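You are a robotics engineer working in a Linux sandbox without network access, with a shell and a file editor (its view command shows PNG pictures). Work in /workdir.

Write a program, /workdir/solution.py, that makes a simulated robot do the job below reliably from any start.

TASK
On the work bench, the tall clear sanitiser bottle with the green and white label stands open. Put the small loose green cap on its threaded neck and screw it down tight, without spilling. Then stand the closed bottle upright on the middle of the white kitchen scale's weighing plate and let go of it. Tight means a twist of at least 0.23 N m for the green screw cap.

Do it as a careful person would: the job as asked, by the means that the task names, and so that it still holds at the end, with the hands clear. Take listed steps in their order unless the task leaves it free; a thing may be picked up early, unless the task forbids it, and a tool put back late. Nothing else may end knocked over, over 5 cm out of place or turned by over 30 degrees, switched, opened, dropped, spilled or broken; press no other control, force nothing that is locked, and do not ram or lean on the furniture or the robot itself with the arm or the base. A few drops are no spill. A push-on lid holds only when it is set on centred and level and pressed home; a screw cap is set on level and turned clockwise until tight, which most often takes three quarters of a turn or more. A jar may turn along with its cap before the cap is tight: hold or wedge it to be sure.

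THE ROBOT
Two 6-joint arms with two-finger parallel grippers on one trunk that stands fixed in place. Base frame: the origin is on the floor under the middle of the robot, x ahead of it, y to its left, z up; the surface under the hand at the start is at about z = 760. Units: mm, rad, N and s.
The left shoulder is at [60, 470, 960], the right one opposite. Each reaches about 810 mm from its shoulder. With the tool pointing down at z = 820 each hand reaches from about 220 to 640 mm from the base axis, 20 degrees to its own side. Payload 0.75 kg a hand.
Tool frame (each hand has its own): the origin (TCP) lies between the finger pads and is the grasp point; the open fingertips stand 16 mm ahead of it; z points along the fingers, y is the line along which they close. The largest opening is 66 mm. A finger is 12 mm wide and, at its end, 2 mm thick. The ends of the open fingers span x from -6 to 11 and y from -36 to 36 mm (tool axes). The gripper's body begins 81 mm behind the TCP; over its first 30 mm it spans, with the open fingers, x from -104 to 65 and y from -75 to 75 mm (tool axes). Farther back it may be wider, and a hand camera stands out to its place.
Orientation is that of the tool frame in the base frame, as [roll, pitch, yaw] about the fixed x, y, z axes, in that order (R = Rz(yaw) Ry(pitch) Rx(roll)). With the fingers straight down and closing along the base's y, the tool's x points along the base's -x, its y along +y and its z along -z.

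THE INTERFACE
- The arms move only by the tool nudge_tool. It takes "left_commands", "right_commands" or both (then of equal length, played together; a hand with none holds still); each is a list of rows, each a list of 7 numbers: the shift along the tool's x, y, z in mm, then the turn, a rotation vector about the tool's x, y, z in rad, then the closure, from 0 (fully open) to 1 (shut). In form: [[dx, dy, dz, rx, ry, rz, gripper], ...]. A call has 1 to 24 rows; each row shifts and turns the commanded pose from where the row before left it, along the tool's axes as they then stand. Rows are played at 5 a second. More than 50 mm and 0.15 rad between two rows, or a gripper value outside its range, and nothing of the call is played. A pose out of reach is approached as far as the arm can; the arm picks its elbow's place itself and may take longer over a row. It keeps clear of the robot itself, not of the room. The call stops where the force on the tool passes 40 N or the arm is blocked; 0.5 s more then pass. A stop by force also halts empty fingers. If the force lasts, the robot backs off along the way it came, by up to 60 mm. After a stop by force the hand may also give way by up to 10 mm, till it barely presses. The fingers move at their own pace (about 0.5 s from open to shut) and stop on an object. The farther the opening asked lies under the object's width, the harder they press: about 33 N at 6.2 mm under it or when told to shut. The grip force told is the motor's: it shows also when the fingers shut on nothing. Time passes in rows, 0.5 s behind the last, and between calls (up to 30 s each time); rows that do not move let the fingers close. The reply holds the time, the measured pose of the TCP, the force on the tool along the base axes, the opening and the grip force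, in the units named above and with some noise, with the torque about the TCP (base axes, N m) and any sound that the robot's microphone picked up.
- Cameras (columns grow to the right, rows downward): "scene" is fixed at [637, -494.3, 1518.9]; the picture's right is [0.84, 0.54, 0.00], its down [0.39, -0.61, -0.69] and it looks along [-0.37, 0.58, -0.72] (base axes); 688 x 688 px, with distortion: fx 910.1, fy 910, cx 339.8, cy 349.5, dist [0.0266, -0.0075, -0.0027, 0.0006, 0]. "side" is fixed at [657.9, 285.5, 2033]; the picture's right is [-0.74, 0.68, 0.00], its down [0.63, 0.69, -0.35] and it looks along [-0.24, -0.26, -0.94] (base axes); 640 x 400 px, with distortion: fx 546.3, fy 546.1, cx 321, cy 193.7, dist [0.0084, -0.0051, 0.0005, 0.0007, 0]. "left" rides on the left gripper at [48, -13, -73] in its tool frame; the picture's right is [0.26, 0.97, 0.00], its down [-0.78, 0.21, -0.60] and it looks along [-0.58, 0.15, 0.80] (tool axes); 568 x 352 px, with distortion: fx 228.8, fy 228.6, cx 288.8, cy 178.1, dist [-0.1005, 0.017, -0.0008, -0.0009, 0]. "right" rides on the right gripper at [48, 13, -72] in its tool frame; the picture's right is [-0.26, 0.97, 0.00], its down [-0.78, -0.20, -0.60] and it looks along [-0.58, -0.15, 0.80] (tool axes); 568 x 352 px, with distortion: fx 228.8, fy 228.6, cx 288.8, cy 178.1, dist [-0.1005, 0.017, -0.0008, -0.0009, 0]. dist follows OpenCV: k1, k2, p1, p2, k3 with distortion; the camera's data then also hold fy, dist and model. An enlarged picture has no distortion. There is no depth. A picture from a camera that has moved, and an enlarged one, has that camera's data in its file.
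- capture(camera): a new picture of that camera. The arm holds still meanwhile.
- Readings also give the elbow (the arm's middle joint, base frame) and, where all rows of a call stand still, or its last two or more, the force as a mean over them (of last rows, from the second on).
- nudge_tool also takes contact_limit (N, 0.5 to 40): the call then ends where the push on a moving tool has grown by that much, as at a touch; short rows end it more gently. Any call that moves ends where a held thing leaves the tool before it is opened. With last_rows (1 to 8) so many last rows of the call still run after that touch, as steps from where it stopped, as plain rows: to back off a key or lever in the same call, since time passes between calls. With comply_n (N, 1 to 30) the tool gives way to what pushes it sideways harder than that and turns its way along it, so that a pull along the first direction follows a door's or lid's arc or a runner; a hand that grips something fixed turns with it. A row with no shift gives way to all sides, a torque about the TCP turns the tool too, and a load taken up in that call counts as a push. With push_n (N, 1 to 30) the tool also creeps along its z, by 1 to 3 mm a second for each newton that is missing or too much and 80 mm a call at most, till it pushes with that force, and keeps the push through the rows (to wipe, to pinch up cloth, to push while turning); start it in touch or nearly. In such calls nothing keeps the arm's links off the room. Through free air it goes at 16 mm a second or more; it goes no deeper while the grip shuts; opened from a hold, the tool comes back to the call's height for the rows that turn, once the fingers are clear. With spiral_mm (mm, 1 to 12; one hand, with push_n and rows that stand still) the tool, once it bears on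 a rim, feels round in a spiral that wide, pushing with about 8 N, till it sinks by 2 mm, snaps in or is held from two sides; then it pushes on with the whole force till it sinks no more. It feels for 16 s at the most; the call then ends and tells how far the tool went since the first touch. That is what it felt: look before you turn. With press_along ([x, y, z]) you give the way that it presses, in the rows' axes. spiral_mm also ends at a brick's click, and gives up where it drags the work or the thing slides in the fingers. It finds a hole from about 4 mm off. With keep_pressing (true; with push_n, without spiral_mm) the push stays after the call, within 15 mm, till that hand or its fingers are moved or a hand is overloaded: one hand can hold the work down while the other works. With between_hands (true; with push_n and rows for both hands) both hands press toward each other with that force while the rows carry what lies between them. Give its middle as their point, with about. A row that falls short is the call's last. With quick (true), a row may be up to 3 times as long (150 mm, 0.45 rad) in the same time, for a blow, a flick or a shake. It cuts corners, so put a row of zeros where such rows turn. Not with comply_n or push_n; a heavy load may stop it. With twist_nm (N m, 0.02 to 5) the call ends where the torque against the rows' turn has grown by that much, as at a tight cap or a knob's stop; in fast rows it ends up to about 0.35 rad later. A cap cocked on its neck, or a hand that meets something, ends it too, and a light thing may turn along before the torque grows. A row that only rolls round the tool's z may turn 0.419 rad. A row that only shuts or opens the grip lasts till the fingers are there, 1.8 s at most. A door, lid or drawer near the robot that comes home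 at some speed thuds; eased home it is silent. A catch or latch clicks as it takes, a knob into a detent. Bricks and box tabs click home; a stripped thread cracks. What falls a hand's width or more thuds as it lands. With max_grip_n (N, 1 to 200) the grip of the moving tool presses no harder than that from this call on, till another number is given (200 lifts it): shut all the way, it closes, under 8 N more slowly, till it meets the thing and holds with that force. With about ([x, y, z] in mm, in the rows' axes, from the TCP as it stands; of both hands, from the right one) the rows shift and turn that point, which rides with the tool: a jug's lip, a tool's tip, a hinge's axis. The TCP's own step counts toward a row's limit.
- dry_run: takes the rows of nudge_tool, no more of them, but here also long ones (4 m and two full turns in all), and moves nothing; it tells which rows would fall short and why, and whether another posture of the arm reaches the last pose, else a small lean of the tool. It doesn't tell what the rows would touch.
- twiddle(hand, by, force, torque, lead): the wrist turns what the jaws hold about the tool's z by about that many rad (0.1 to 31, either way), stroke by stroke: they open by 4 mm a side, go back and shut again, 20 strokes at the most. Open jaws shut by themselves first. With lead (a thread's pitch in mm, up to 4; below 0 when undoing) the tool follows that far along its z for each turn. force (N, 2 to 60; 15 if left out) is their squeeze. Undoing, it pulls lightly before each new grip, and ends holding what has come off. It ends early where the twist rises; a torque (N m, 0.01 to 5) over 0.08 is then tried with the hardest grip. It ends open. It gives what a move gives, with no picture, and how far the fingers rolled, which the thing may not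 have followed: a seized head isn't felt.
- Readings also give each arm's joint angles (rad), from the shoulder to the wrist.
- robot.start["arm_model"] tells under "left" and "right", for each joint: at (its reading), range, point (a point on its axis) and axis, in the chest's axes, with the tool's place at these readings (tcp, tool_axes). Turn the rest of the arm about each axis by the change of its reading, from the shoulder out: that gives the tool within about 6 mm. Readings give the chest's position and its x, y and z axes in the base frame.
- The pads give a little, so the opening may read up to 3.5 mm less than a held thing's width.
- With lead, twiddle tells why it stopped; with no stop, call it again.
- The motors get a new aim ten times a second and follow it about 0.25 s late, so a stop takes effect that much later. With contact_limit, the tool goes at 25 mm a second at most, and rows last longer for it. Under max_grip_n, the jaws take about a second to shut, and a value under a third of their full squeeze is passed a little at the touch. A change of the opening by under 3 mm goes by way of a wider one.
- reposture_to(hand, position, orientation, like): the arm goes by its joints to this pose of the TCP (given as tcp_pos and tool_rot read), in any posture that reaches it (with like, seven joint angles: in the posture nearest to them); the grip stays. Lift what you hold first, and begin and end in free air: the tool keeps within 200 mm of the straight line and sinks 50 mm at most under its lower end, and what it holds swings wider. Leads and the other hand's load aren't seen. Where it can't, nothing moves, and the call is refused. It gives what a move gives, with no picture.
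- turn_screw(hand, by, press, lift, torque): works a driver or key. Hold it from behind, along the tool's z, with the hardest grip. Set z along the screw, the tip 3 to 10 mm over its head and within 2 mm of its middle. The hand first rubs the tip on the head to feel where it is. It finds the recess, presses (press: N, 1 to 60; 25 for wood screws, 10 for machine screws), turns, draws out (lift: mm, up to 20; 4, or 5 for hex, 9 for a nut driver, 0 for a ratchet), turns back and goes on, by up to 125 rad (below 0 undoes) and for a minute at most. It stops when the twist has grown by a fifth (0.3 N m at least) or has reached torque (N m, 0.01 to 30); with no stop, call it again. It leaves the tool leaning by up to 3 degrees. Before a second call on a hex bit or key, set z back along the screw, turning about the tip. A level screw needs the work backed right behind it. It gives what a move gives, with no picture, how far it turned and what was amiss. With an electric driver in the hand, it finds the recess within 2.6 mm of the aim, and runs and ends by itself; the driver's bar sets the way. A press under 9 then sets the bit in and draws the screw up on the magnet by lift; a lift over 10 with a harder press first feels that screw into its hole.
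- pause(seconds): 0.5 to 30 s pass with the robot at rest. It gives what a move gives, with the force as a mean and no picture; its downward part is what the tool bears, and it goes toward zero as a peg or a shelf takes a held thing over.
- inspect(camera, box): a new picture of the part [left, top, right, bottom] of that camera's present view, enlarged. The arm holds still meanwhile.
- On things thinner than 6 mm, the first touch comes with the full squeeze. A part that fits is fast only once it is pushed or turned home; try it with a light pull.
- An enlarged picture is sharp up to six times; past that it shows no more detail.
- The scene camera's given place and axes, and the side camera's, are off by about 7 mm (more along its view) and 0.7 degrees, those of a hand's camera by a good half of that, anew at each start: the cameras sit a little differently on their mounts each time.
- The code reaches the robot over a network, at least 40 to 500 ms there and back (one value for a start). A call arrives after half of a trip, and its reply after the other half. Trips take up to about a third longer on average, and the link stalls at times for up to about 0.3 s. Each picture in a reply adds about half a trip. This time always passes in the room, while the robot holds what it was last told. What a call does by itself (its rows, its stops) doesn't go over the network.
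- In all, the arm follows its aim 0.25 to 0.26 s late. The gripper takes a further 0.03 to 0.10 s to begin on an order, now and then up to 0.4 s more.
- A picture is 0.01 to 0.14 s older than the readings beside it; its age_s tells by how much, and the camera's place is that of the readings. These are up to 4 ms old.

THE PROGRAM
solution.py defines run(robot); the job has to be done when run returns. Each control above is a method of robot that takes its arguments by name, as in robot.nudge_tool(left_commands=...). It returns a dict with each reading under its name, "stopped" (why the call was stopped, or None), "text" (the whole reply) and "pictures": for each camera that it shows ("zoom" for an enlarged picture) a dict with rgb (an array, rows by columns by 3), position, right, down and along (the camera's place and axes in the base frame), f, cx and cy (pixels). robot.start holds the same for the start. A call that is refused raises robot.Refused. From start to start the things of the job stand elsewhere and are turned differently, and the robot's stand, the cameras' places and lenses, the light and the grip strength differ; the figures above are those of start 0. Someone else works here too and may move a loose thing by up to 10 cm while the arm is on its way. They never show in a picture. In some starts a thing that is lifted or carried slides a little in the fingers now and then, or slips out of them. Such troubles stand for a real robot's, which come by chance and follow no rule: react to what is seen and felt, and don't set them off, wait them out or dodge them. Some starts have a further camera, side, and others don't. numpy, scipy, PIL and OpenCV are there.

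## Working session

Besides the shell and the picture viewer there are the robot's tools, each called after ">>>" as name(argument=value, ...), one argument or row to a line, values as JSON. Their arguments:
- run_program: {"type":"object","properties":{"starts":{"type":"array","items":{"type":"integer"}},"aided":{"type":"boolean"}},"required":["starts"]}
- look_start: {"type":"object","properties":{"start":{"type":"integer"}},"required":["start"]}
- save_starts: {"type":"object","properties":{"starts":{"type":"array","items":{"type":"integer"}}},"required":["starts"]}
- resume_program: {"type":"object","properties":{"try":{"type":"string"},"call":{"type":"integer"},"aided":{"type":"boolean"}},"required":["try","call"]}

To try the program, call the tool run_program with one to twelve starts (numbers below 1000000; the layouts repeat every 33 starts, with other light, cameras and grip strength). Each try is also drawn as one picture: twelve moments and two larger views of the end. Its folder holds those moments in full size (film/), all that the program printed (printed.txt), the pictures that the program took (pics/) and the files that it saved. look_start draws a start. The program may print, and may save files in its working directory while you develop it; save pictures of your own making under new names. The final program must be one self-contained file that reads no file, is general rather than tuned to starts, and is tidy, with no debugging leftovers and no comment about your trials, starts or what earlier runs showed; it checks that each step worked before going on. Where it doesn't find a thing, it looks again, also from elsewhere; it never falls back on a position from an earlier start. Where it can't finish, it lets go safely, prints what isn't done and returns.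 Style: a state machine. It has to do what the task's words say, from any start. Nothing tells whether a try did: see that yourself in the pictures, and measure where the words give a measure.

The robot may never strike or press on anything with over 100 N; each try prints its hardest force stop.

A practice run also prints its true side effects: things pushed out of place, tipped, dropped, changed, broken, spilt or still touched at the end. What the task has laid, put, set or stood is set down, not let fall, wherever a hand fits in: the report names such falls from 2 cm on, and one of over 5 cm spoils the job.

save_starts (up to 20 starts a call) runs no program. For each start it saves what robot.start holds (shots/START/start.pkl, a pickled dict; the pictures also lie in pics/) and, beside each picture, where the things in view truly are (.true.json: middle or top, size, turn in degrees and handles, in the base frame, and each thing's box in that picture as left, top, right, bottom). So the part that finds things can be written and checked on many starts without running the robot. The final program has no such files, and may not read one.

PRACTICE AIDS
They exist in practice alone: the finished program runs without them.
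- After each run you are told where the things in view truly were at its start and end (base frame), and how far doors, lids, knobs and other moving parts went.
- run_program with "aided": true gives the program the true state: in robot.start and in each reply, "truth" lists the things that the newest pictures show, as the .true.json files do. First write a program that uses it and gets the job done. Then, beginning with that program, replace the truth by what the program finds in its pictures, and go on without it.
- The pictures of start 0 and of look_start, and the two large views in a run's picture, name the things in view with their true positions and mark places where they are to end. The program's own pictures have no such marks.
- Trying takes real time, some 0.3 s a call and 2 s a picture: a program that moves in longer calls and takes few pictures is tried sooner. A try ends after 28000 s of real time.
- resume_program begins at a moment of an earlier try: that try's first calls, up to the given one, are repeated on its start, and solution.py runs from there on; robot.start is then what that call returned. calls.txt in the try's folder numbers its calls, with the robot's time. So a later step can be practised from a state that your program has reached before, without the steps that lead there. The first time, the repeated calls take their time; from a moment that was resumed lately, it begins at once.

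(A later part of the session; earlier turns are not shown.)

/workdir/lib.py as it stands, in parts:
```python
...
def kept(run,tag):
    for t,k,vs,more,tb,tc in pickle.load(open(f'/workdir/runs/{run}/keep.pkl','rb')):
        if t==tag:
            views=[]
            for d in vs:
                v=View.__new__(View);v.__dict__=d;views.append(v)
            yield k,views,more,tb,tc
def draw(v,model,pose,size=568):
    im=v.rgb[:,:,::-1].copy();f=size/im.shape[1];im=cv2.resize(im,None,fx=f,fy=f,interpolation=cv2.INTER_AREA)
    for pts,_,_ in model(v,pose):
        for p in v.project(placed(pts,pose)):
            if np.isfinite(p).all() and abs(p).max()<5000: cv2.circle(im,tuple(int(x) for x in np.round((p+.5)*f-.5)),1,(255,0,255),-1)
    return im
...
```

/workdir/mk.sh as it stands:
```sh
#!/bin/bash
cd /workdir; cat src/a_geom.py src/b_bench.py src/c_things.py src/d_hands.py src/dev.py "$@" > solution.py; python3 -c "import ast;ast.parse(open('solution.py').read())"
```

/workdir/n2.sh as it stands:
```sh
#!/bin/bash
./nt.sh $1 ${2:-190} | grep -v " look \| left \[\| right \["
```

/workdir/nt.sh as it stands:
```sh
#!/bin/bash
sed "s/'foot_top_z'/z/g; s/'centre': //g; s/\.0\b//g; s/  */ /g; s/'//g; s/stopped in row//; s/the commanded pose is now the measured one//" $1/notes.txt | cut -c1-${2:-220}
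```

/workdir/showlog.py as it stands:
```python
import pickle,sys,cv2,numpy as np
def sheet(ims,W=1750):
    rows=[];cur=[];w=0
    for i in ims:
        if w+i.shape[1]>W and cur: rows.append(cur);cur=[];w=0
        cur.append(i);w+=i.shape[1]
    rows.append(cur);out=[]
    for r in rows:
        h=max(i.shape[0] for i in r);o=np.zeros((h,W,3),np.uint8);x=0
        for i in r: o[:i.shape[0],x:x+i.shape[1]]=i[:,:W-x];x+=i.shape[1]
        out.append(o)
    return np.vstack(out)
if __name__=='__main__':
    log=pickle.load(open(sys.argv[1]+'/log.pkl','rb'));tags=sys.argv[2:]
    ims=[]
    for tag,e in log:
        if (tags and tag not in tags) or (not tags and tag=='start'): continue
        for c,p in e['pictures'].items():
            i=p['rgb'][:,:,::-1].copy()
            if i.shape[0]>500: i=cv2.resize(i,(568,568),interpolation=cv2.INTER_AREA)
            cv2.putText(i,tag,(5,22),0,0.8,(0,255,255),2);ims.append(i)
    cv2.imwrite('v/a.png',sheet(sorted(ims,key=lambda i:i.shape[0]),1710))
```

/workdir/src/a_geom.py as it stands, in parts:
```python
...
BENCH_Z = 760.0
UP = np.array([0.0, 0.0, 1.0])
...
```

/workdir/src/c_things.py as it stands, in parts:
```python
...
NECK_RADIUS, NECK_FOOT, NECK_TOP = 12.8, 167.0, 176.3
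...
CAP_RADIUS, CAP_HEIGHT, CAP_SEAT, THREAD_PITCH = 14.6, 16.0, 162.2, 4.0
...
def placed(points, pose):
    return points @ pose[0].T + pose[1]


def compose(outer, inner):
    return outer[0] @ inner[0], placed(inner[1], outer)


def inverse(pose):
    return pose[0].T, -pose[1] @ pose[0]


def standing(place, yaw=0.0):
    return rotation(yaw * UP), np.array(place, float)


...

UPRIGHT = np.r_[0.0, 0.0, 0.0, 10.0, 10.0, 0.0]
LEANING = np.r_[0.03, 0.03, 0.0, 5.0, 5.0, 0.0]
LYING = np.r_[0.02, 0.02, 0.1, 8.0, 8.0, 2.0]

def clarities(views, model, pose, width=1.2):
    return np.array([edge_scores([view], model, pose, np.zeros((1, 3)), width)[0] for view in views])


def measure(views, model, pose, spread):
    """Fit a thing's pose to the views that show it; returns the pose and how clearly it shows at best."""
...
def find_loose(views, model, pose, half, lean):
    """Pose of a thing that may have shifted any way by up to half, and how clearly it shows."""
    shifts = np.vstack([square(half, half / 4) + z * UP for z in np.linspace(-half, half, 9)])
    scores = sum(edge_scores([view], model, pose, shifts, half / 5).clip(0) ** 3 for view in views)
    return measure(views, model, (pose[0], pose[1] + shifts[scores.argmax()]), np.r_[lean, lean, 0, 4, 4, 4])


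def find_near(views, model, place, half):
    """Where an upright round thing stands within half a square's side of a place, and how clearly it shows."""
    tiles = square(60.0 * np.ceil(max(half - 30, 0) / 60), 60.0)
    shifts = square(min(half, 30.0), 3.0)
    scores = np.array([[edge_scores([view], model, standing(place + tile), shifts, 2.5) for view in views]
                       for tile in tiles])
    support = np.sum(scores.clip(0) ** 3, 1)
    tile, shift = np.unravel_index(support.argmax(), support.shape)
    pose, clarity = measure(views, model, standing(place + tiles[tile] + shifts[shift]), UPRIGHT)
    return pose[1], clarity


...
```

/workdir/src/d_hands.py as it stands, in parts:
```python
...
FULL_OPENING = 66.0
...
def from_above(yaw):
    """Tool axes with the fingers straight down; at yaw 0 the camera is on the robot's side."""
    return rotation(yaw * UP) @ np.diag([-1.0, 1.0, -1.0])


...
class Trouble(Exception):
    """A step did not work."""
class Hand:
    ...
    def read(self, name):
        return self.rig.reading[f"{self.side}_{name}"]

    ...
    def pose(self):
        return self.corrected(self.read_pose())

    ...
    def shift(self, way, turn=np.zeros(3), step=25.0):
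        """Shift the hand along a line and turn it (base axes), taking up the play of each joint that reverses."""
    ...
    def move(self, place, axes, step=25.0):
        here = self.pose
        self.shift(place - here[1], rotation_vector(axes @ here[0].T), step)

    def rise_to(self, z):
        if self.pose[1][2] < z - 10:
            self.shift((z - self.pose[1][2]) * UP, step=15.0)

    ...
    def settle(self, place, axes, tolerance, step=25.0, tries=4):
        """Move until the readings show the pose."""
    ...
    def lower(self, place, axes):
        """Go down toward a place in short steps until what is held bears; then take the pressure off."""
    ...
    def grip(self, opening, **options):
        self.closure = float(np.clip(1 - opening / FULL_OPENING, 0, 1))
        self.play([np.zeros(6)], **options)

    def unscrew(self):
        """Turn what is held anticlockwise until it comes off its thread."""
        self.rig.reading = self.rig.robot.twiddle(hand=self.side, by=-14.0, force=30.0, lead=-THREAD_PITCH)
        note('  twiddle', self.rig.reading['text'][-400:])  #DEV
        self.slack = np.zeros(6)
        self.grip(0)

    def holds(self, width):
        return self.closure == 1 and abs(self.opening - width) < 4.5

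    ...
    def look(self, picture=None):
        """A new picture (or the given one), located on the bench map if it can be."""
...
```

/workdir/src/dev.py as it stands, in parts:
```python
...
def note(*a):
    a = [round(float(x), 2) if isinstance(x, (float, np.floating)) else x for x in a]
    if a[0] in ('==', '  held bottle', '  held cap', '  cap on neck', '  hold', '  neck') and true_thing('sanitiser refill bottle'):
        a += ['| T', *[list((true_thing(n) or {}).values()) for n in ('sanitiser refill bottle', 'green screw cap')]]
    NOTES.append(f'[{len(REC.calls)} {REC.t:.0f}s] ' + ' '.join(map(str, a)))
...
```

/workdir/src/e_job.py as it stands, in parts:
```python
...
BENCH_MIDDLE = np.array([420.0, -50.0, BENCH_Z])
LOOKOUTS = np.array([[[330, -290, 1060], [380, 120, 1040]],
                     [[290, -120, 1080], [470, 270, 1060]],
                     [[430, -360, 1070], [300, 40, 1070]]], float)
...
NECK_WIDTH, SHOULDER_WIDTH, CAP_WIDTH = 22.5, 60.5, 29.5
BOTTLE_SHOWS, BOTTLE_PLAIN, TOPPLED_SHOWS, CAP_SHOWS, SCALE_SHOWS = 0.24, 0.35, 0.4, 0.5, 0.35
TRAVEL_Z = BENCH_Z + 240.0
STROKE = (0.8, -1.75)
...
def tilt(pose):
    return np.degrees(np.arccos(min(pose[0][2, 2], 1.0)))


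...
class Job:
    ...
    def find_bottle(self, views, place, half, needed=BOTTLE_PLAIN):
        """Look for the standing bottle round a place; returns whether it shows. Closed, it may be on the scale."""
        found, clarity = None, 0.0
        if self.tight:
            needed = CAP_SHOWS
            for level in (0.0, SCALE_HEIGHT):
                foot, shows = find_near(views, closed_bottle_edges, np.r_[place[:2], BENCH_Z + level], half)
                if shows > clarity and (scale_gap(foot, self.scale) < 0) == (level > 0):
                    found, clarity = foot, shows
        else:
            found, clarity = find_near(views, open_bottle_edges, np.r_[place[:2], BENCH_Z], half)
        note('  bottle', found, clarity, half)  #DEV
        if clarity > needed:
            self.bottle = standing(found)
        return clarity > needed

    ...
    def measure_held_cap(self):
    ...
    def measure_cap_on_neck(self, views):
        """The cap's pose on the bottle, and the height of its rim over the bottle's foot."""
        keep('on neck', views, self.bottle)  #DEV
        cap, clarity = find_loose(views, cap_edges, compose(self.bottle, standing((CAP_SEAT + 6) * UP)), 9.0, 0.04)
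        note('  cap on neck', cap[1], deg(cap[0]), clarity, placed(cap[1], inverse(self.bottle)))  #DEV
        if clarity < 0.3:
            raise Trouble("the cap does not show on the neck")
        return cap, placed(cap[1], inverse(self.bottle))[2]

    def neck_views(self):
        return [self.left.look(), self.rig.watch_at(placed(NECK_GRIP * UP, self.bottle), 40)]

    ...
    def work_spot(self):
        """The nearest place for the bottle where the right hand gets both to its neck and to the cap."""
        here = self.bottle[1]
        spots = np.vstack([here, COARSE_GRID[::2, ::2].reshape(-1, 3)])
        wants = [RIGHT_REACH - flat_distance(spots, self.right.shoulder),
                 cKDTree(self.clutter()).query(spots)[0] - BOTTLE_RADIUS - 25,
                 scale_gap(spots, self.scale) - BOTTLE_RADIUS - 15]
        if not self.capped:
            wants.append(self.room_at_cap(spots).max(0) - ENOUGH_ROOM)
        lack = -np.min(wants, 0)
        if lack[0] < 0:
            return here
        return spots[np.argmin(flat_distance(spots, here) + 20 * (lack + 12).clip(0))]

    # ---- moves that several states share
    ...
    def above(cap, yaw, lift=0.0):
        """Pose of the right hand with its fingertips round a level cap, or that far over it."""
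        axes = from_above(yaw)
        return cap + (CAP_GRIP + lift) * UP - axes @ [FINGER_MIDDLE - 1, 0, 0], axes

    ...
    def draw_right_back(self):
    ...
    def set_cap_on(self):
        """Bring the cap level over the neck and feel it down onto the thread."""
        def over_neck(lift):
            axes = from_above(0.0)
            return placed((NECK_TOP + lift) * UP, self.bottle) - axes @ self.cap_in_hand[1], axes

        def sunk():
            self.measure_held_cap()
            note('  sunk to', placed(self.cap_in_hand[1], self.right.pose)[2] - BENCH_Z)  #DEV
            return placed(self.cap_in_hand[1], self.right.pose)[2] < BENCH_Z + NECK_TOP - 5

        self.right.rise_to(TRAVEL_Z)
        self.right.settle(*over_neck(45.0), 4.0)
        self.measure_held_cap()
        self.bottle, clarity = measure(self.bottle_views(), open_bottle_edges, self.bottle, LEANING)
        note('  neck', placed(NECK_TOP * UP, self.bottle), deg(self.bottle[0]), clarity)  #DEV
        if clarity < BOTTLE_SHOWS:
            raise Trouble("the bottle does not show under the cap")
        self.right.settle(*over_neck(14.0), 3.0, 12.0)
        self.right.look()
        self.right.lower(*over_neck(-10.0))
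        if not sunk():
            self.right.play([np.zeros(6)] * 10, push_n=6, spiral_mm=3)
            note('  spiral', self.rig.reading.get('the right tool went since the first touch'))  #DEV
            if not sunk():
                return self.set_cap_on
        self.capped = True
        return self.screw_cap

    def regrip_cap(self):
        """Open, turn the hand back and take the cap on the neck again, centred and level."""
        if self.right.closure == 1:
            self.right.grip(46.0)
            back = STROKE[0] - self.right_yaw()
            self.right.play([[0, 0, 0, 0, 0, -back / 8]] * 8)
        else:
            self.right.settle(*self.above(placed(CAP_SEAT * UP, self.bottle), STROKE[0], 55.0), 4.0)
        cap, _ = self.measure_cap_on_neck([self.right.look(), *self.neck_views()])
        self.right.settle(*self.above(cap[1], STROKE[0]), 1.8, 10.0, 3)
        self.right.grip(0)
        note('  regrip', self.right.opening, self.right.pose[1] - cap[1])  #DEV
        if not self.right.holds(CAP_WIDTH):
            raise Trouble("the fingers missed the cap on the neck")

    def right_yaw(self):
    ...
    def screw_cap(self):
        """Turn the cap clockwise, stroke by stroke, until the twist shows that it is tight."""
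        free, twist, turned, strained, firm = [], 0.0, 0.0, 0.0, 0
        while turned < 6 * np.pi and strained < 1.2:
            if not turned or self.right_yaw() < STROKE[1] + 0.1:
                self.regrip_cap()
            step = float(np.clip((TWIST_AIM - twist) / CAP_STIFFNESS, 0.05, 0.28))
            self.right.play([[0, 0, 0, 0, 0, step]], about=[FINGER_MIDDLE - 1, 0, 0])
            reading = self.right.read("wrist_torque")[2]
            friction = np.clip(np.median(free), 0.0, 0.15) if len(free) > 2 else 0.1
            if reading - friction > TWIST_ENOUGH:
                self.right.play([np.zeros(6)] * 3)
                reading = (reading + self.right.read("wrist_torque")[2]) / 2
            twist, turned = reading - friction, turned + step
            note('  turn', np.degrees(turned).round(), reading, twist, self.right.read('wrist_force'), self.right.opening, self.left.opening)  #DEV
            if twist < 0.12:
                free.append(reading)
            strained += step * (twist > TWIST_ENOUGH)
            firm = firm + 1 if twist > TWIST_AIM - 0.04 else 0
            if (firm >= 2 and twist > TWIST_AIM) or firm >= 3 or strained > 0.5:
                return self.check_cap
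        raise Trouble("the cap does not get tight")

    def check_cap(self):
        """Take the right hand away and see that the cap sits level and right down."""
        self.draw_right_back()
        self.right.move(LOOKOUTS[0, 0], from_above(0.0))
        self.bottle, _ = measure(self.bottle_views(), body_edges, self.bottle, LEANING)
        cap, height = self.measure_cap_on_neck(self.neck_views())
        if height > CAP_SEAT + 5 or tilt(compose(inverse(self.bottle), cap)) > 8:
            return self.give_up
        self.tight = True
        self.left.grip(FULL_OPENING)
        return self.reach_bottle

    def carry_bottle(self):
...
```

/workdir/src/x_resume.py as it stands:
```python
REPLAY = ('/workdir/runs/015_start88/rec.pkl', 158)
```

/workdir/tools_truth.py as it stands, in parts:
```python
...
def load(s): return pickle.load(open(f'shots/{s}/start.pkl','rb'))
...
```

View /workdir/runs/018_start88/film.png

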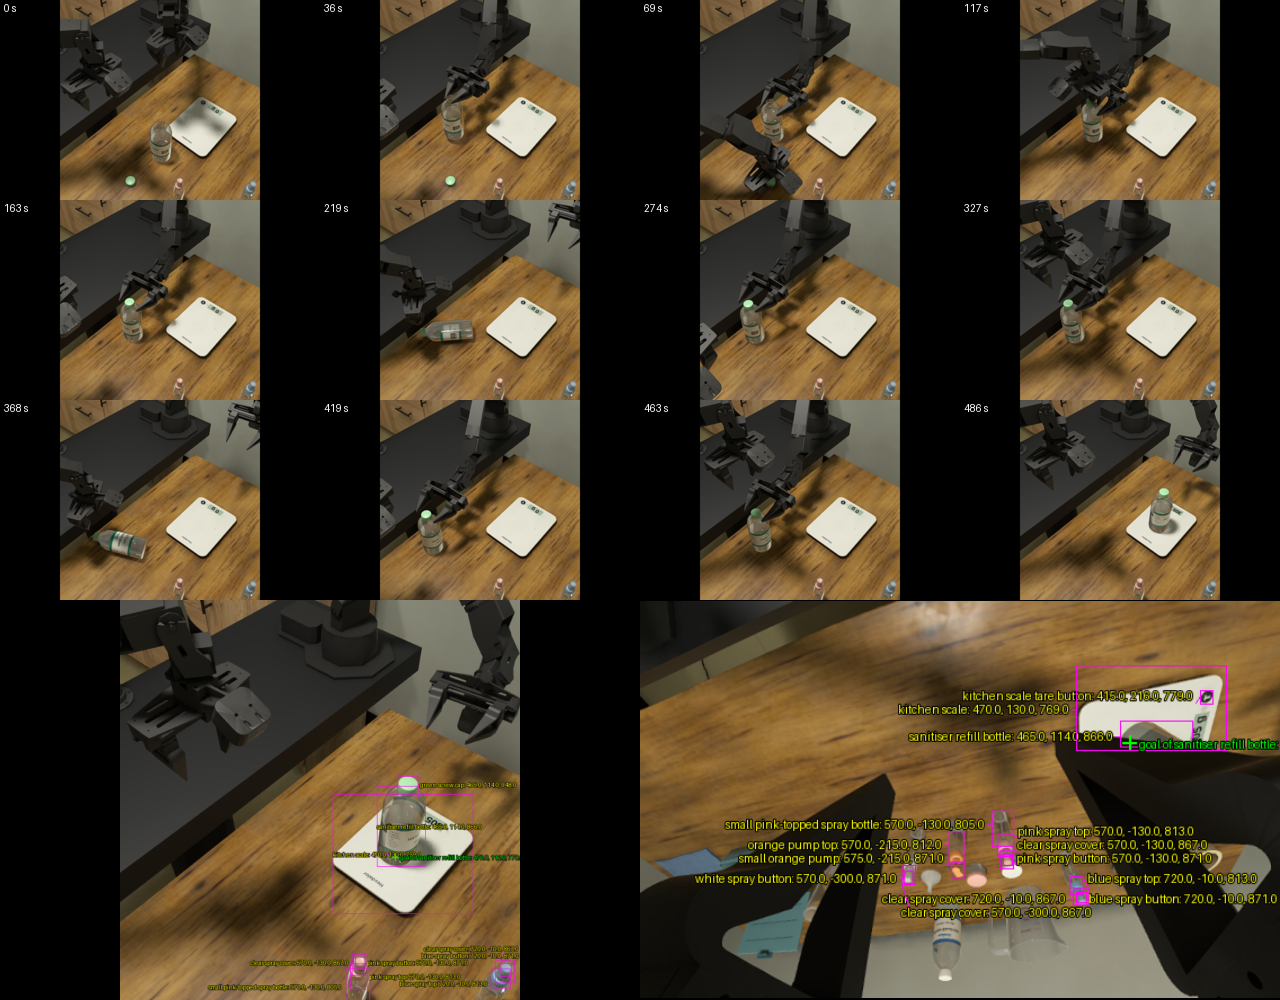

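```bash
cd /workdir && ./n2.sh runs/018_start88 170 | awk '/== carry_bottle/{f=1} f' | grep "\] bottle \[" | head -50; cat t_closed.py; cat lib.py
```

```text
[208 255s] bottle [264.6 -98.9 760. ] 0.64 210
[212 263s] bottle [264. -96.2 760. ] 0.9 18
[216 267s] bottle [264.4 -96.4 760. ] 0.81 18
[222 273s] bottle [264.2 -98.9 760. ] 0.48 18
[223 273s] bottle [264.4 -98.2 760. ] 0.56 130
[240 293s] bottle [264.2 -98.4 760. ] 0.41 210
[247 305s] bottle [263.1 -98.3 760. ] 0.53 210
[251 314s] bottle [262.4 -94.3 760. ] 0.89 18
[257 320s] bottle [262.4 -94.6 760. ] 0.75 18
[263 326s] bottle [262.4 -98.2 760. ] 0.43 18
[264 326s] bottle [262.5 -97.1 760. ] 0.53 130
[315 403s] bottle [ 290.6 -130.5 760. ] 0.59 210
[319 411s] bottle [ 290.1 -125.8 760. ] 0.85 18
[323 414s] bottle [ 290.6 -126.8 760. ] 0.8 18
[326 418s] bottle [ 290.8 -131. 760. ] 0.5 18
[327 418s] bottle [ 290.6 -130. 760. ] 0.53 130
[343 440s] bottle [ 306.3 -107.1 760. ] 0.61 210
[347 449s] bottle [ 305.6 -102.9 760. ] 0.85 18
[351 452s] bottle [ 306.1 -105.5 760. ] 0.69 18
[357 459s] bottle [ 307.6 -108.1 760. ] 0.78 18
[382 483s] bottle [461.5 120. 778. ] 0.9 18
exec(open('lib.py').read())
from showlog import sheet
def bands(view,pose): return body_edges(view,pose)[1:]
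def capo(view,pose): return closed_bottle_edges(view,pose)[-1:]
def both(view,pose): return closed_bottle_edges(view,pose)[1:]
def sil(view,pose): return closed_bottle_edges(view,pose)[:1]
def sild(view,pose): return [(*sil(view,pose)[0][:2],np.array([-1/0.3,0,0]))]
ims=[]
for run in ('012_start0','012_start7'):
    for k,views,(exp,),tb,tc in kept(run,'held bottle'):
        if tc['centre'][2]<900: continue
        p,c=measure(views,both,exp,LEANING)
        print(run,k,p[1],tb['centre'],*[clarities(views,m,p) for m in (bands,capo,sil,sild,both)])
        if exp[1][1]>50: ims+=[draw(v,closed_bottle_edges,p) for v in views]
cv2.imwrite('v/a.png',sheet(sorted(ims,key=lambda i:i.shape[0]),1710))
exec(''.join(open(f'/workdir/src/{n}.py').read() for n in ('a_geom','b_bench','c_things','d_hands')))
import pickle,sys
np.set_printoptions(precision=2,suppress=True,linewidth=200)
def note(*a): pass
def kept(run,tag):
    for t,k,vs,more,tb,tc in pickle.load(open(f'/workdir/runs/{run}/keep.pkl','rb')):
        if t==tag:
            views=[]
            for d in vs:
                v=View.__new__(View);v.__dict__=d;views.append(v)
            yield k,views,more,tb,tc
def draw(v,model,pose,size=568):
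    im=v.rgb[:,:,::-1].copy();f=size/im.shape[1];im=cv2.resize(im,None,fx=f,fy=f,interpolation=cv2.INTER_AREA)
    for pts,_,_ in model(v,pose):
        for p in v.project(placed(pts,pose)):
            if np.isfinite(p).all() and abs(p).max()<5000: cv2.circle(im,tuple(int(x) for x in np.round((p+.5)*f-.5)),1,(255,0,255),-1)
    return im
def deg(R): return np.degrees(rotation_vector(R))
def measures(run):
    for f1,f2,k,vs,model,pose,r,tb,tc in pickle.load(open(f'{run}/measures.pkl','rb')):
        views=[]
        for d in vs:
            v=View.__new__(View);v.__dict__=d;views.append(v)
        yield f1,f2,k,views,model,pose,r,tb,tc
```

```bash
cd /workdir && export OMP_NUM_THREADS=1 && cat > t_f.py <<'E'
exec(open('lib.py').read())
from showlog import sheet
ims=[]
for k,views,(b,),tb,tc in kept('018_start88','follow'):
    if k in (222,263,326,357):
        p,c=find_near(views,closed_bottle_edges,b[1],18)
        print(k,p,c,clarities(views,closed_bottle_edges,standing(p)),clarities(views,closed_bottle_edges,standing(b[1])),[getattr(v,'located',None) for v in views],tb)
        ims+=[draw(v,closed_bottle_edges,standing(p)) for v in views]
cv2.imwrite('v/a.png',sheet(sorted(ims,key=lambda i:i.shape[0]),1710))
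E
python3 t_f.py; ./nt.sh runs/018_start88 170 | grep "^\[21[0-9]\|^\[22[0-9]"
```

```text
222 [264.22 -98.95 760.  ] 0.4784323985514607 [0.48 0.34] [0.61 0.08] [True, None] {'centre': [266.0, -104.0, 848.0], 'yaw': -40.0, 'tilt': 0, 'foot_top_z': [760.0, 936.0]}
263 [262.4  -98.18 760.  ] 0.4260286118914769 [0.43 0.37] [0.55 0.06] [True, None] {'centre': [264.0, -103.0, 848.0], 'yaw': -38.0, 'tilt': 0, 'foot_top_z': [760.0, 936.0]}
326 [ 290.78 -130.96  760.  ] 0.49999729991961694 [0.34 0.5 ] [0.61 0.12] [True, None] {'centre': [292.0, -136.0, 848.0], 'yaw': 117.0, 'tilt': 0, 'foot_top_z': [760.0, 936.0]}
357 [ 307.64 -108.13  760.  ] 0.7837155353235088 [0.17 0.78] [0.58 0.3 ] [True, None] {'centre': [308.0, -112.0, 848.0], 'yaw': 116.0, 'tilt': 0, 'foot_top_z': [760.0, 936.0]}
[210 263s] look left True 183 264 [ 0.1 -1.8 -5.8] [-8.7 -3.3 -0.1]
[212 263s] bottle [264. -96.2 760. ] 0.9 18
[213 267s] left [-0.4 1.2 0.3] 0.42
[214 267s] look left True 185 242 [-0. -2. -5.7] [-8.9 -2.9 0.2]
[216 267s] bottle [264.4 -96.4 760. ] 0.81 18
[217 270s] left [ 1.6 -1.3 -1. ] 0.34
[218 271s] left [-1.2 -1.9 -1.2] 0.48
[219 272s] left [-1. -1. -2.2] 0.37
[220 273s] left [-0. 0.3 -2.7] 0.41
[221 273s] look left True 191 224 [-0. -2.1 -5.6] [-9. -2.3 -0.3]
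[222 273s] bottle [264.2 -98.9 760. ] 0.48 18
[223 273s] bottle [264.4 -98.2 760. ] 0.56 130
[224 276s] left [ 0.9 2.1 -0. ] 0.2
[225 277s] left [1.9 0. 3.6] 0.64
[226 278s] left [-0.4 -1.8 3.5] 0.25
[227 278s] left [-0.6 -2. 1.3] 0.33
[227 278s] == carry_bottle | T [[266, -104, 848], -40, 0, [760, 936]] [[266, -104, 930], 170, 0, [922, 938]]
[228 278s] scale again [466.4 115.2 778. ] [0. 0. 0.] 0.48
[229 280s] gripped 28.2 33.4
```

View /workdir/v/a.png

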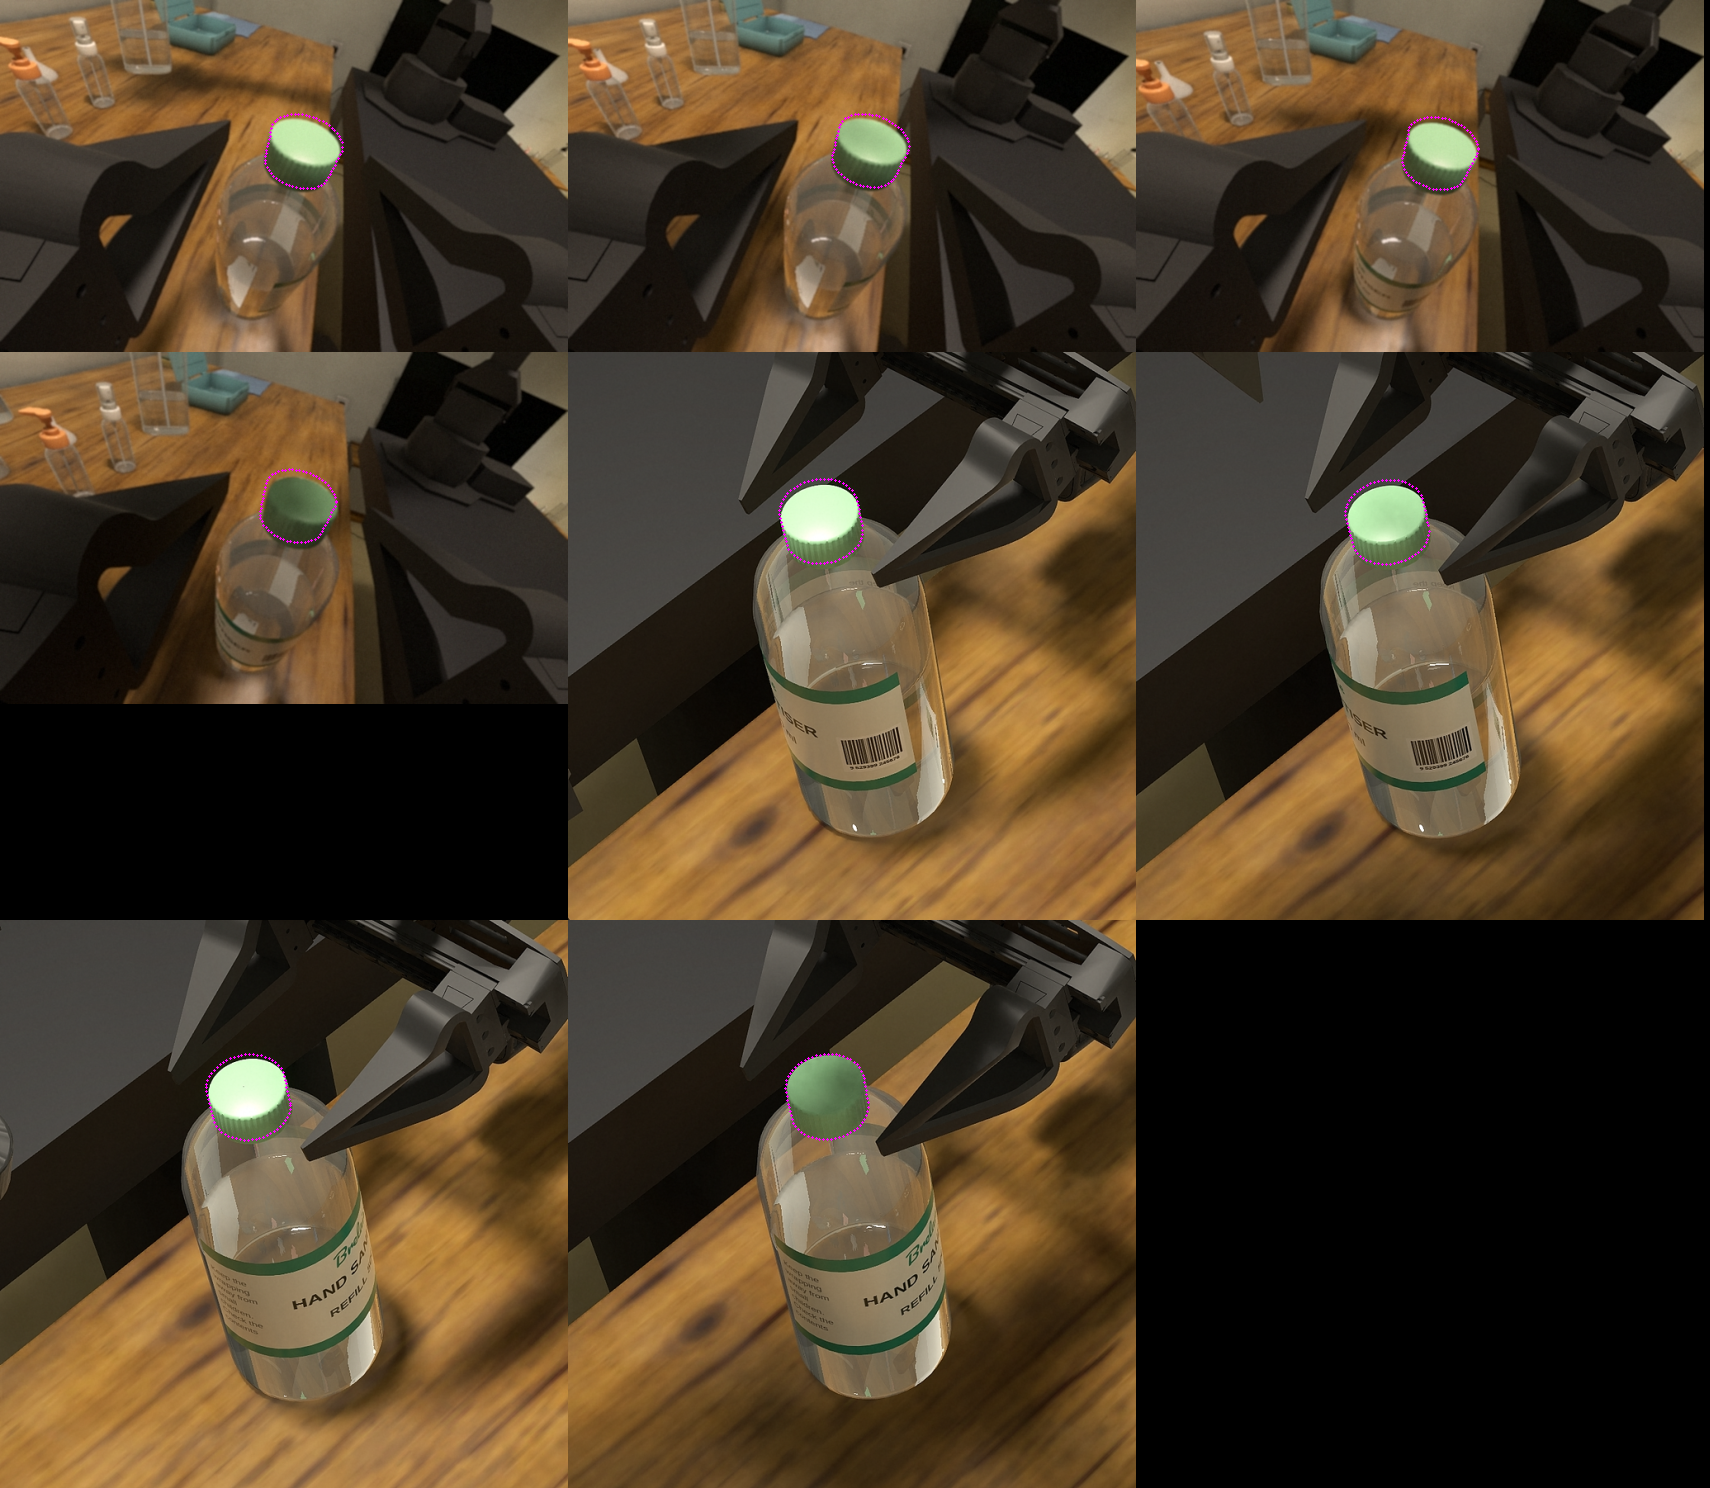

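```bash
cd /workdir && export OMP_NUM_THREADS=1 && cat > t_f.py <<'E'
exec(open('lib.py').read())
import glob,os
rng=np.random.default_rng(0)
T=[];F=[];T2=[];F2=[]
def two(views,place,half):
    p,c=find_near(views,closed_bottle_edges,place,half)
    q,d=measure(views,closed_bottle_edges,standing(p),np.r_[0,0,0,10,10,2.])
    return p,c,q[1],d
for run in sorted(glob.glob('runs/01[458]*')):
    run=os.path.basename(run)
    for k,views,(b,),tb,tc in kept(run,'follow'):
        if not tc or tc['centre'][2]<900 or tb['tilt']>5: continue
        p,c,q,d=two(views,b[1],18)
        T.append(c);T2.append(d)
        a=rng.uniform(0,6.28);r=rng.uniform(45,100)
        p2,c2,q2,d2=two(views,b[1]+[r*np.cos(a),r*np.sin(a),0],18)
        if np.linalg.norm((p2-p)[:2])>10: F.append(c2);F2.append(d2)
print(len(T),np.sort(T)[:15],np.sort(T2)[:15],np.sort(F)[-15:],np.sort(F2)[-15:],sep='\n')
E
time python3 t_f.py
```

```text
75
[0.43 0.48 0.5  0.55 0.55 0.62 0.62 0.66 0.67 0.68 0.69 0.69 0.7  0.73 0.74]
[0.7  0.72 0.74 0.74 0.75 0.75 0.76 0.76 0.76 0.77 0.77 0.77 0.77 0.77 0.78]
[0.23 0.23 0.24 0.24 0.25 0.28 0.29 0.31 0.31 0.32 0.32 0.33 0.33 0.39 0.41]
[0.24 0.25 0.25 0.29 0.29 0.3  0.31 0.32 0.32 0.32 0.33 0.35 0.36 0.4  0.41]
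real	0m16.047s
user	0m11.990s
sys	0m0.846s
```

```bash
cd /workdir && python3 - <<'E'
import re
p='src/c_things.py'; s=open(p).read()
s=s.replace('''UPRIGHT = np.r_[0.0, 0.0, 0.0, 10.0, 10.0, 0.0]
''','''UPRIGHT = np.r_[0.0, 0.0, 0.0, 10.0, 10.0, 0.0]
UPRIGHT_HIGH_UP = np.r_[0.0, 0.0, 0.0, 10.0, 10.0, 2.0]
''')
s=s.replace('def find_near(views, model, place, half):','def find_near(views, model, place, half, spread=UPRIGHT):')
s=s.replace('''shifts[shift]), UPRIGHT)
    return pose[1], clarity''','''shifts[shift]), spread)
    return np.r_[pose[1][:2], place[2]], clarity''')
open(p,'w').write(s)
p='src/e_job.py'; s=open(p).read()
s=s.replace('''                foot, shows = find_near(views, closed_bottle_edges, np.r_[place[:2], BENCH_Z + level], half)
''','''                foot = np.r_[place[:2], BENCH_Z + level]
                foot, shows = find_near(views, closed_bottle_edges, foot, half, UPRIGHT_HIGH_UP)
''')
s=s.replace('''        if not self.capped:
            self.cap, clarity = find_near(views, cap_edges, BENCH_MIDDLE - [0, 90, 0], 270)
            note('  cap', self.cap, clarity)  #DEV
            if clarity < CAP_SHOWS:
                raise Trouble("the cap does not show")
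        return self.reach_bottle
''','''        if not self.tight:
            cap, on_bench = find_near(views, cap_edges, BENCH_MIDDLE - [0, 90, 0], 270)
            _, on_neck = find_loose(views, cap_edges, compose(self.bottle, standing((CAP_SEAT + 4) * UP)), 8.0, 0.0)
            note('  cap', cap, on_bench, on_neck)  #DEV
            self.capped = self.capped and on_neck > on_bench
            if not self.capped:
                if on_bench < CAP_SHOWS:
                    raise Trouble("the cap does not show")
                self.cap = cap
        return self.reach_bottle
''')
s=s.replace('''            if not sunk():
                return self.set_cap_on
''','''            if not sunk():
                return self.take_cap_off
''')
s=s.replace('''        """Open, turn the hand back and take the cap on the neck again, centred and level."""''',
'''        """Open, turn the hand back and take the cap on the neck again; returns whether it sat straight."""''')
s=s.replace('''        cap, _ = self.measure_cap_on_neck([self.right.look(), *self.neck_views()])
        self.right.settle(*self.above(cap[1], STROKE[0]), 1.8, 10.0, 3)
        self.right.grip(0)
        note('  regrip', self.right.opening, self.right.pose[1] - cap[1])  #DEV
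        if not self.right.holds(CAP_WIDTH):
            raise Trouble("the fingers missed the cap on the neck")
''','''        cap = self.measure_cap_on_neck([self.right.look(), *self.neck_views()])
        self.right.settle(*self.above(cap[1], STROKE[0]), 1.8, 10.0, 3)
        self.right.grip(0)
        self.cap_in_hand = compose(inverse(self.right.pose), standing(cap[1]))
        note('  regrip', self.right.opening, self.right.pose[1] - cap[1])  #DEV
        if not self.right.holds(CAP_WIDTH):
            raise Trouble("the fingers missed the cap on the neck")
        return self.sits_straight(cap, NECK_TOP - 4)

    def sits_straight(self, cap, highest):
        cap = compose(inverse(self.bottle), cap)
        return cap[1][2] < highest and tilt(cap) < 8
''')
s=s.replace('''        """The cap's pose on the bottle, and the height of its rim over the bottle's foot."""
''','')
s=s.replace('''        return cap, placed(cap[1], inverse(self.bottle))[2]
''','''        return cap
''')
s=s.replace('''                self.regrip_cap()
            step''','''                if not self.regrip_cap():
                    break
            step''')
s=s.replace('''        raise Trouble("the cap does not get tight")
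''','''        return self.take_cap_off
''')
s=s.replace('''        cap, height = self.measure_cap_on_neck(self.neck_views())
        if height > CAP_SEAT + 5 or tilt(compose(inverse(self.bottle), cap)) > 8:
            return self.give_up
        self.tight = True
        self.left.grip(FULL_OPENING)
        return self.reach_bottle
''','''        if not self.sits_straight(self.measure_cap_on_neck(self.neck_views()), CAP_SEAT + 5):
            return self.take_cap_off
        self.tight = True
        self.left.grip(FULL_OPENING)
        return self.reach_bottle

    def take_cap_off(self):
        """Unscrew a cap that has not gone on properly, to begin again."""
        if self.right.closure < 1:
            self.regrip_cap()
        self.right.unscrew()
        self.capped = False
        self.right.shift(25 * UP, step=6.0)
        self.measure_held_cap()
        return self.start_over
''')
open(p,'w').write(s)
p='src/d_hands.py'; s=open(p).read()
s=s.replace("by=-14.0, force=30.0, lead=-THREAD_PITCH)","by=-14.0, force=30.0, torque=0.8, lead=-THREAD_PITCH)")
open(p,'w').write(s)
E
grep -h "cap on neck" runs/01[345]*/notes.txt | sed 's/|.*//' | python3 -c "
import sys,re,numpy as np
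R=[[float(x) for x in re.findall(r'-?\d+\.?\d*',l.split('neck')[1])] for l in sys.stdin]
R=np.array([r for r in R if len(r)==10]);print(len(R),'tilt',np.sort(np.hypot(R[:,3],R[:,4]))[-8:].round(1),'clar',np.sort(R[:,6])[:8],'h',np.sort(R[:,9])[-12:])"
grep -h "held cap" runs/01[345]*/notes.txt | sed 's/|.*//' | awk '{print $(NF-1)}' | sort -n | head -8 | tr '\n' ' '
cat > src/x_off.py <<'E'
def sabotage(job):
    """Take the cap off at three moments: when tight, when just sunk, and when it rests on the rim."""
    check, screw, put = job.check_cap, job.screw_cap, job.set_cap_on
    todo = ['tight', 'sunk', 'rim']
    def check_cap():
        if todo[:1] != ['tight']: return check()
        todo.pop(0); job.draw_right_back(); job.right.move(LOOKOUTS[0, 0], from_above(0.0)); return job.take_cap_off
    def screw_cap():
        if todo[:1] != ['sunk']: return screw()
        todo.pop(0); return job.take_cap_off
    def set_cap_on():
        if todo[:1] != ['rim']: return put()
        todo.pop(0)
        axes = from_above(0.0)
        over = lambda lift: (placed((NECK_TOP + lift) * UP, job.bottle) + [6, 0, 0] - axes @ job.cap_in_hand[1], axes)
        job.right.rise_to(TRAVEL_Z); job.right.settle(*over(45.), 4.0); job.measure_held_cap()
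        job.right.settle(*over(14.), 3.0, 12.0); job.right.look(); job.right.lower(*over(-10.)); job.measure_held_cap()
        return job.take_cap_off
    job.check_cap, job.screw_cap, job.set_cap_on = check_cap, screw_cap, set_cap_on
    return job
E
echo "REPLAY = ('/workdir/runs/015_start84/rec.pkl', 131)" > src/x_resume.py; ./mk.sh src/e_job.py src/x_off.py src/x_resume.py
```

```text
138 tilt [ 3.3  3.4  3.4  3.5  4.4  5.1  5.2 17.3] clar [0.65 0.69 0.7  0.7  0.71 0.71 0.71 0.71] h [166.8 166.9 166.9 167.  167.1 167.3 167.3 167.3 167.3 167.4 167.4 168.5]
0.61 0.62 0.64 0.64 0.64 0.65 0.65 0.65 
```

>>> resume_program(
  try="015_start84",
  call=131,
  aided=true,
)

```text
start 84: the program ran to its end; ended at 232 s after 36 calls; force stops 12, the hardest at 40 N; side effects: refill gel/cap is still touched; picture: runs/019_start84/film.png
truly, at the start (base frame, mm): sanitiser refill bottle middle [366.0, -57.0, 848.0], turned -127.0 degrees; kitchen scale pan top [520.0, 162.0, 778.0], turned 180.0 degrees; green screw cap middle [480.0, -140.0, 768.0], turned 180.0 degrees; kitchen scale tare button middle [465.0, 266.0, 779.0], slid to -0.0 (shut 0.0, open 2.0); pink spray button middle [620.0, -80.0, 871.0], slid to -0.0 (shut 0.0, open 5.0); kitchen scale middle [520.0, 180.0, 769.0], turned 180.0 degrees; clear spray cover middle [620.0, -80.0, 867.0], turned -170.0 degrees; small orange pump middle [625.0, -165.0, 871.0], slid to -0.0 (shut 0.0, open 6.0); white spray button middle [620.0, -250.0, 871.0], slid to -0.0 (shut 0.0, open 5.0); orange pump top middle [620.0, -165.0, 812.0], turned 4.0 degrees; clear spray cover middle [620.0, -250.0, 867.0], turned 165.0 degrees; pink spray top middle [620.0, -80.0, 813.0], turned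 -170.0 degrees; white spray top middle [620.0, -250.0, 813.0], turned 165.0 degrees
truly, at the end (base frame, mm): sanitiser refill bottle middle [425.0, -68.0, 903.0], turned -125.0 degrees; kitchen scale pan top [520.0, 162.0, 778.0], turned 180.0 degrees; green screw cap middle [429.0, -71.0, 985.0], turned 151.0 degrees; pink spray button middle [620.0, -80.0, 871.0], slid to -0.0 (shut 0.0, open 5.0); clear spray cover middle [620.0, -80.0, 867.0], turned -170.0 degrees; pink spray top middle [620.0, -80.0, 813.0], turned -170.0 degrees; small orange pump middle [625.0, -165.0, 871.0], slid to -0.0 (shut 0.0, open 6.0); orange pump top middle [620.0, -165.0, 812.0], turned 4.0 degrees; small pink-topped spray bottle middle [620.0, -80.0, 805.0], turned -170.0 degrees; white spray button middle [620.0, -250.0, 871.0], slid to -0.0 (shut 0.0, open 5.0); clear spray cover middle [620.0, -250.0, 867.0], turned 165.0 degrees; small orange-topped lotion bottle middle [620.0, -165.0, 805.0], turned 4.0 degrees; white spray top middle [620.0, -250.0, 813.0], turned 165.0 degrees; small white-topped spray bottle middle [620.0, -250.0, 805.0], turned 165.0 degrees; kitchen scale middle [520.0, 180.0, 769.0], turned 180.0 degrees; kitchen scale tare button middle [465.0, 266.0, 779.0], slid to -0.0 (shut 0.0, open 2.0)
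truly, parts that move: kitchen scale tare button slides from 0 (shut) to 2 (open) mm: -0 at the start, -0 to -0 on the way, -0 at the end; pink spray button slides from 0 (shut) to 5 (open) mm: -0 at the start, -0 to -0 on the way, -0 at the end; small orange pump slides from 0 (shut) to 6 (open) mm: -0 at the start, -0 to -0 on the way, -0 at the end; white spray button slides from 0 (shut) to 5 (open) mm: -0 at the start, -0 to -0 on the way, -0 at the end; large white pump head slides from 0 (shut) to 14 (open) mm: -0 at the start, -0 to -0 on the way, -0 at the end
start_over: stopped in row 12 (right hand): the force on the tool passed its limit at 40 N (the readings are from after the stop); the commanded pose is now the measured one
start_over: stopped in row 13 (right hand): the force on the tool passed its limit at 40 N (the readings are from after the stop); the commanded pose is now the measured one
start_over: stopped in row 10 (right hand): the force on the tool passed its limit at 40 N (the readings are from after the stop); the commanded pose is now the measured one
start_over: stopped in row 6 (right hand): the force on the tool passed its limit at 40 N (the readings are from after the stop); the commanded pose is now the measured one
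start_over: stopped in row 4 (right hand): the force on the tool passed its limit at 40 N (the readings are from after the stop); the commanded pose is now the measured one
start_over: stopped in row 4 (right hand): the force on the tool passed its limit at 40 N (the readings are from after the stop); the commanded pose is now the measured one
start_over: stopped in row 4 (right hand): the force on the tool passed its limit at 40 N (the readings are from after the stop); the commanded pose is now the measured one
start_over: stopped in row 4 (right hand): the force on the tool passed its limit at 40 N (the readings are from after the stop); the commanded pose is now the measured one
start_over: stopped in row 4 (right hand): the force on the tool passed its limit at 40 N (the readings are from after the stop); the commanded pose is now the measured one
start_over: stopped in row 4 (right hand): the force on the tool passed its limit at 40 N (the readings are from after the stop); the commanded pose is now the measured one
start_over: stopped in row 4 (right hand): the force on the tool passed its limit at 40 N (the readings are from after the stop); the commanded pose is now the measured one
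give_up: stopped in row 4 (right hand): the force on the tool passed its limit at 40 N (the readings are from after the stop); the commanded pose is now the measured one
Not done: the cap is not on the bottle; the cap is not tight; the bottle is not on the middle of the scale.
```

```bash
cd /workdir && ./n2.sh runs/019_start84 600 | awk '/^\[131/{f=1} f' | head -30; grep -H "cap on neck" runs/01[345]*/notes.txt | python3 -c "
import sys,re,numpy as np
for l in sys.stdin:
    r=[float(x) for x in re.findall(r'-?\d+\.?\d*',l.split('neck')[1].split('|')[0])]
    if np.hypot(r[3],r[4])>4: print(l[:330])"
python3 - <<'E'
import pickle
d=pickle.load(open('/workdir/runs/019_start84/rec.pkl','rb'))
for n,kw,r in d['calls']:
    if n=='twiddle': print(kw); print(r['text']); print([k for k in r if 'left' not in k])
E
```

```text
[131 131s] turn 352 0.48 0.43 [2.5, 3.6, -0.1] 28.8 61.9
[131 131s] == check_cap | T [[340, -74, 848], -127, 1, [760, 937]] [[340, -73, 930], 136, 1, [922, 938]]
[135 151s] == take_cap_off | T [[340, -74, 848], -127, 0, [760, 936]] [[339, -74, 930], 137, 0, [922, 938]]
[139 154s] cap on neck [341. -71.1 921.5] [1.6 0.4 0. ] 0.84 [ -0.5 0.4 161.5] | T [[340, -74, 848], -127, 0, [760, 936]] [[339, -74, 930], 137, 0, [922, 938]]
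[143 160s] regrip 29 [ 0.8 0.6 20.9]
[144 197s] STOP twiddle the arm has no room for the strokes
[144 197s] twiddle orce: [1.1, -0.5, 0.7]
right_wrist_torque: [0.21, -0.05, -0.14]
right_gripper_width: 28.6
right_gripper_force: 33.3
right_joint angles: [0.979, 0.471, 0, 1.325, -0.04, 1.297, -3.053]
right_elbow: [164.8, -313.1, 1200]
chest position: [-0, -0, 959.9]
chest axes: [[1, 0, 0], [0, 1, 0], [0, 0, 1]]
fingers rolled: -2.845
strokes: 5
stopped: the arm has no room for the strokes
[149 199s] held cap [ 2.6 -0.4 9.8] [342.5 -72.9 938.7] [0. 0. 0.] 0.73 28.6 | T [[339, -77, 862], -127, 1, [773, 951]] [[341, -75, 945], -59, 2, [937, 954]]
[149 199s] == start_over | T [[339, -77, 862], -127, 1, [773, 951]] [[341, -75, 945], -59, 2, [937, 954]]
[151 204s] STOP nudge_tool  12 (right hand): the force on the tool passed its limit at 40 N (the readings are from after the stop); 
[151 204s] !!!!  12 (right hand): the force on the tool passed its limit at 40 N (the readings are from after the stop); 
[151 204s] == start_over | T [[357, -70, 882], -124, 3, [792, 972]] [[359, -73, 965], -112, 2, [956, 974]]
[153 208s] STOP nudge_tool  13 (right hand): the force on the tool passed its limit at 40 N (the readings are from after the stop); 
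[153 208s] !!!!  13 (right hand): the force on the tool passed its limit at 40 N (the readings are from after the stop); 
[153 208s] == start_over | T [[373, -63, 904], -122, 5, [813, 995]] [[378, -68, 986], -164, 5, [977, 996]]
[154 211s] STOP nudge_tool  10 (right hand): the force on the tool passed its limit at 40 N (the readings are from after the stop); 
[154 211s] !!!!  10 (right hand): the force on the tool passed its limit at 40 N (the readings are from after the stop); 
[154 211s] == start_over | T [[390, -37, 910], -123, 27, [810, 1010]] [[399, -72, 983], 166, 27, [966, 999]]
[156 214s] STOP nudge_tool  6 (right hand): the force on the tool passed its limit at 40 N (the readings are from after the stop); 
[156 214s] !!!!  6 (right hand): the force on the tool passed its limit at 40 N (the readings are from after the stop); 
runs/013_start53/notes.txt:[114 106s]   cap on neck [ 302.3 -102.1  921.5] [ 4.6 -2.3  0. ] 0.77 [ -0.2   0.3 161.5] | T [[301.0, -103.0, 848.0], 163.0, 0, [760.0, 936.0]] [[301.0, -102.0, 932.0], -44.0, 0, [924.0, 940.0]]

runs/013_start53/notes.txt:[131 122s]   cap on neck [ 302.7 -102.5  919.8] [ 4.5 -2.6  0. ] 0.77 [  0.2  -0.1 159.8] | T [[301.0, -103.0, 848.0], 164.0, 0, [760.0, 936.0]] [[301.0, -103.0, 931.0], 172.0, 0, [922.0, 939.0]]

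runs/014_start69/notes.txt:[87 76s]   cap on neck [339.2 -71.7 928.5] [ -0.7 -17.3  -0. ] 0.71 [ -1.2   0.2 168.5] | T [[336.0, -71.0, 848.0], -169.0, 0, [760.0, 936.0]] [[332.0, -70.0, 939.0], -178.0, 26, [923.0, 954.0]]

runs/014_start69/notes.txt:[106 92s]   cap on neck [340.8 -71.8 923.5] [ 3.8 -2.2  0. ] 0.8 [  0.4   0.1 163.5] | T [[336.0, -71.0, 848.0], -169.0, 0, [760.0, 936.0]] [[336.0, -71.0, 934.0], 36.0, 0, [926.0, 942.0]]

{'hand': 'right', 'by': -14.0, 'force': 30.0, 'torque': 0.8, 'lead': -4.0}
t: 196.6
left_tcp_pos: [339.7, -74.1, 906.3]
left_tool_rot: [-2.859, -1.529, -1.759]
left_wrist_force: [1.8, 0.6, 0.0]
left_wrist_torque: [0.12, -0.13, 0.03]
left_gripper_width: 61.9
left_gripper_force: 32.5
left_joint angles: [0.923, 0.721, 0.0, 1.735, 2.45, 0.965, 0.403]
left_elbow: [206.1, 276.0, 1146.1]
right_tcp_pos: [340.2, -66.1, 934.0]
right_tool_rot: [3.107, -0.053, 0.901]
right_wrist_force: [1.1, -0.5, 0.7]
right_wrist_torque: [0.21, -0.05, -0.14]
right_gripper_width: 28.6
right_gripper_force: 33.3
right_joint angles: [0.979, 0.471, 0.0, 1.325, -0.04, 1.297, -3.053]
right_elbow: [164.8, -313.1, 1200.0]
chest position: [-0.0, -0.0, 959.9]
chest axes: [[1.0, 0.0, 0.0], [0.0, 1.0, 0.0], [0.0, 0.0, 1.0]]
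fingers rolled: -2.845
strokes: 5
stopped: the arm has no room for the strokes
['stopped', 'text', 't', 'right_tcp_pos', 'right_tool_rot', 'right_wrist_force', 'right_wrist_torque', 'right_gripper_width', 'right_gripper_force', 'right_joint angles', 'right_elbow', 'chest position', 'chest axes', 'fingers rolled', 'strokes', 'truth', 'pictures']
```

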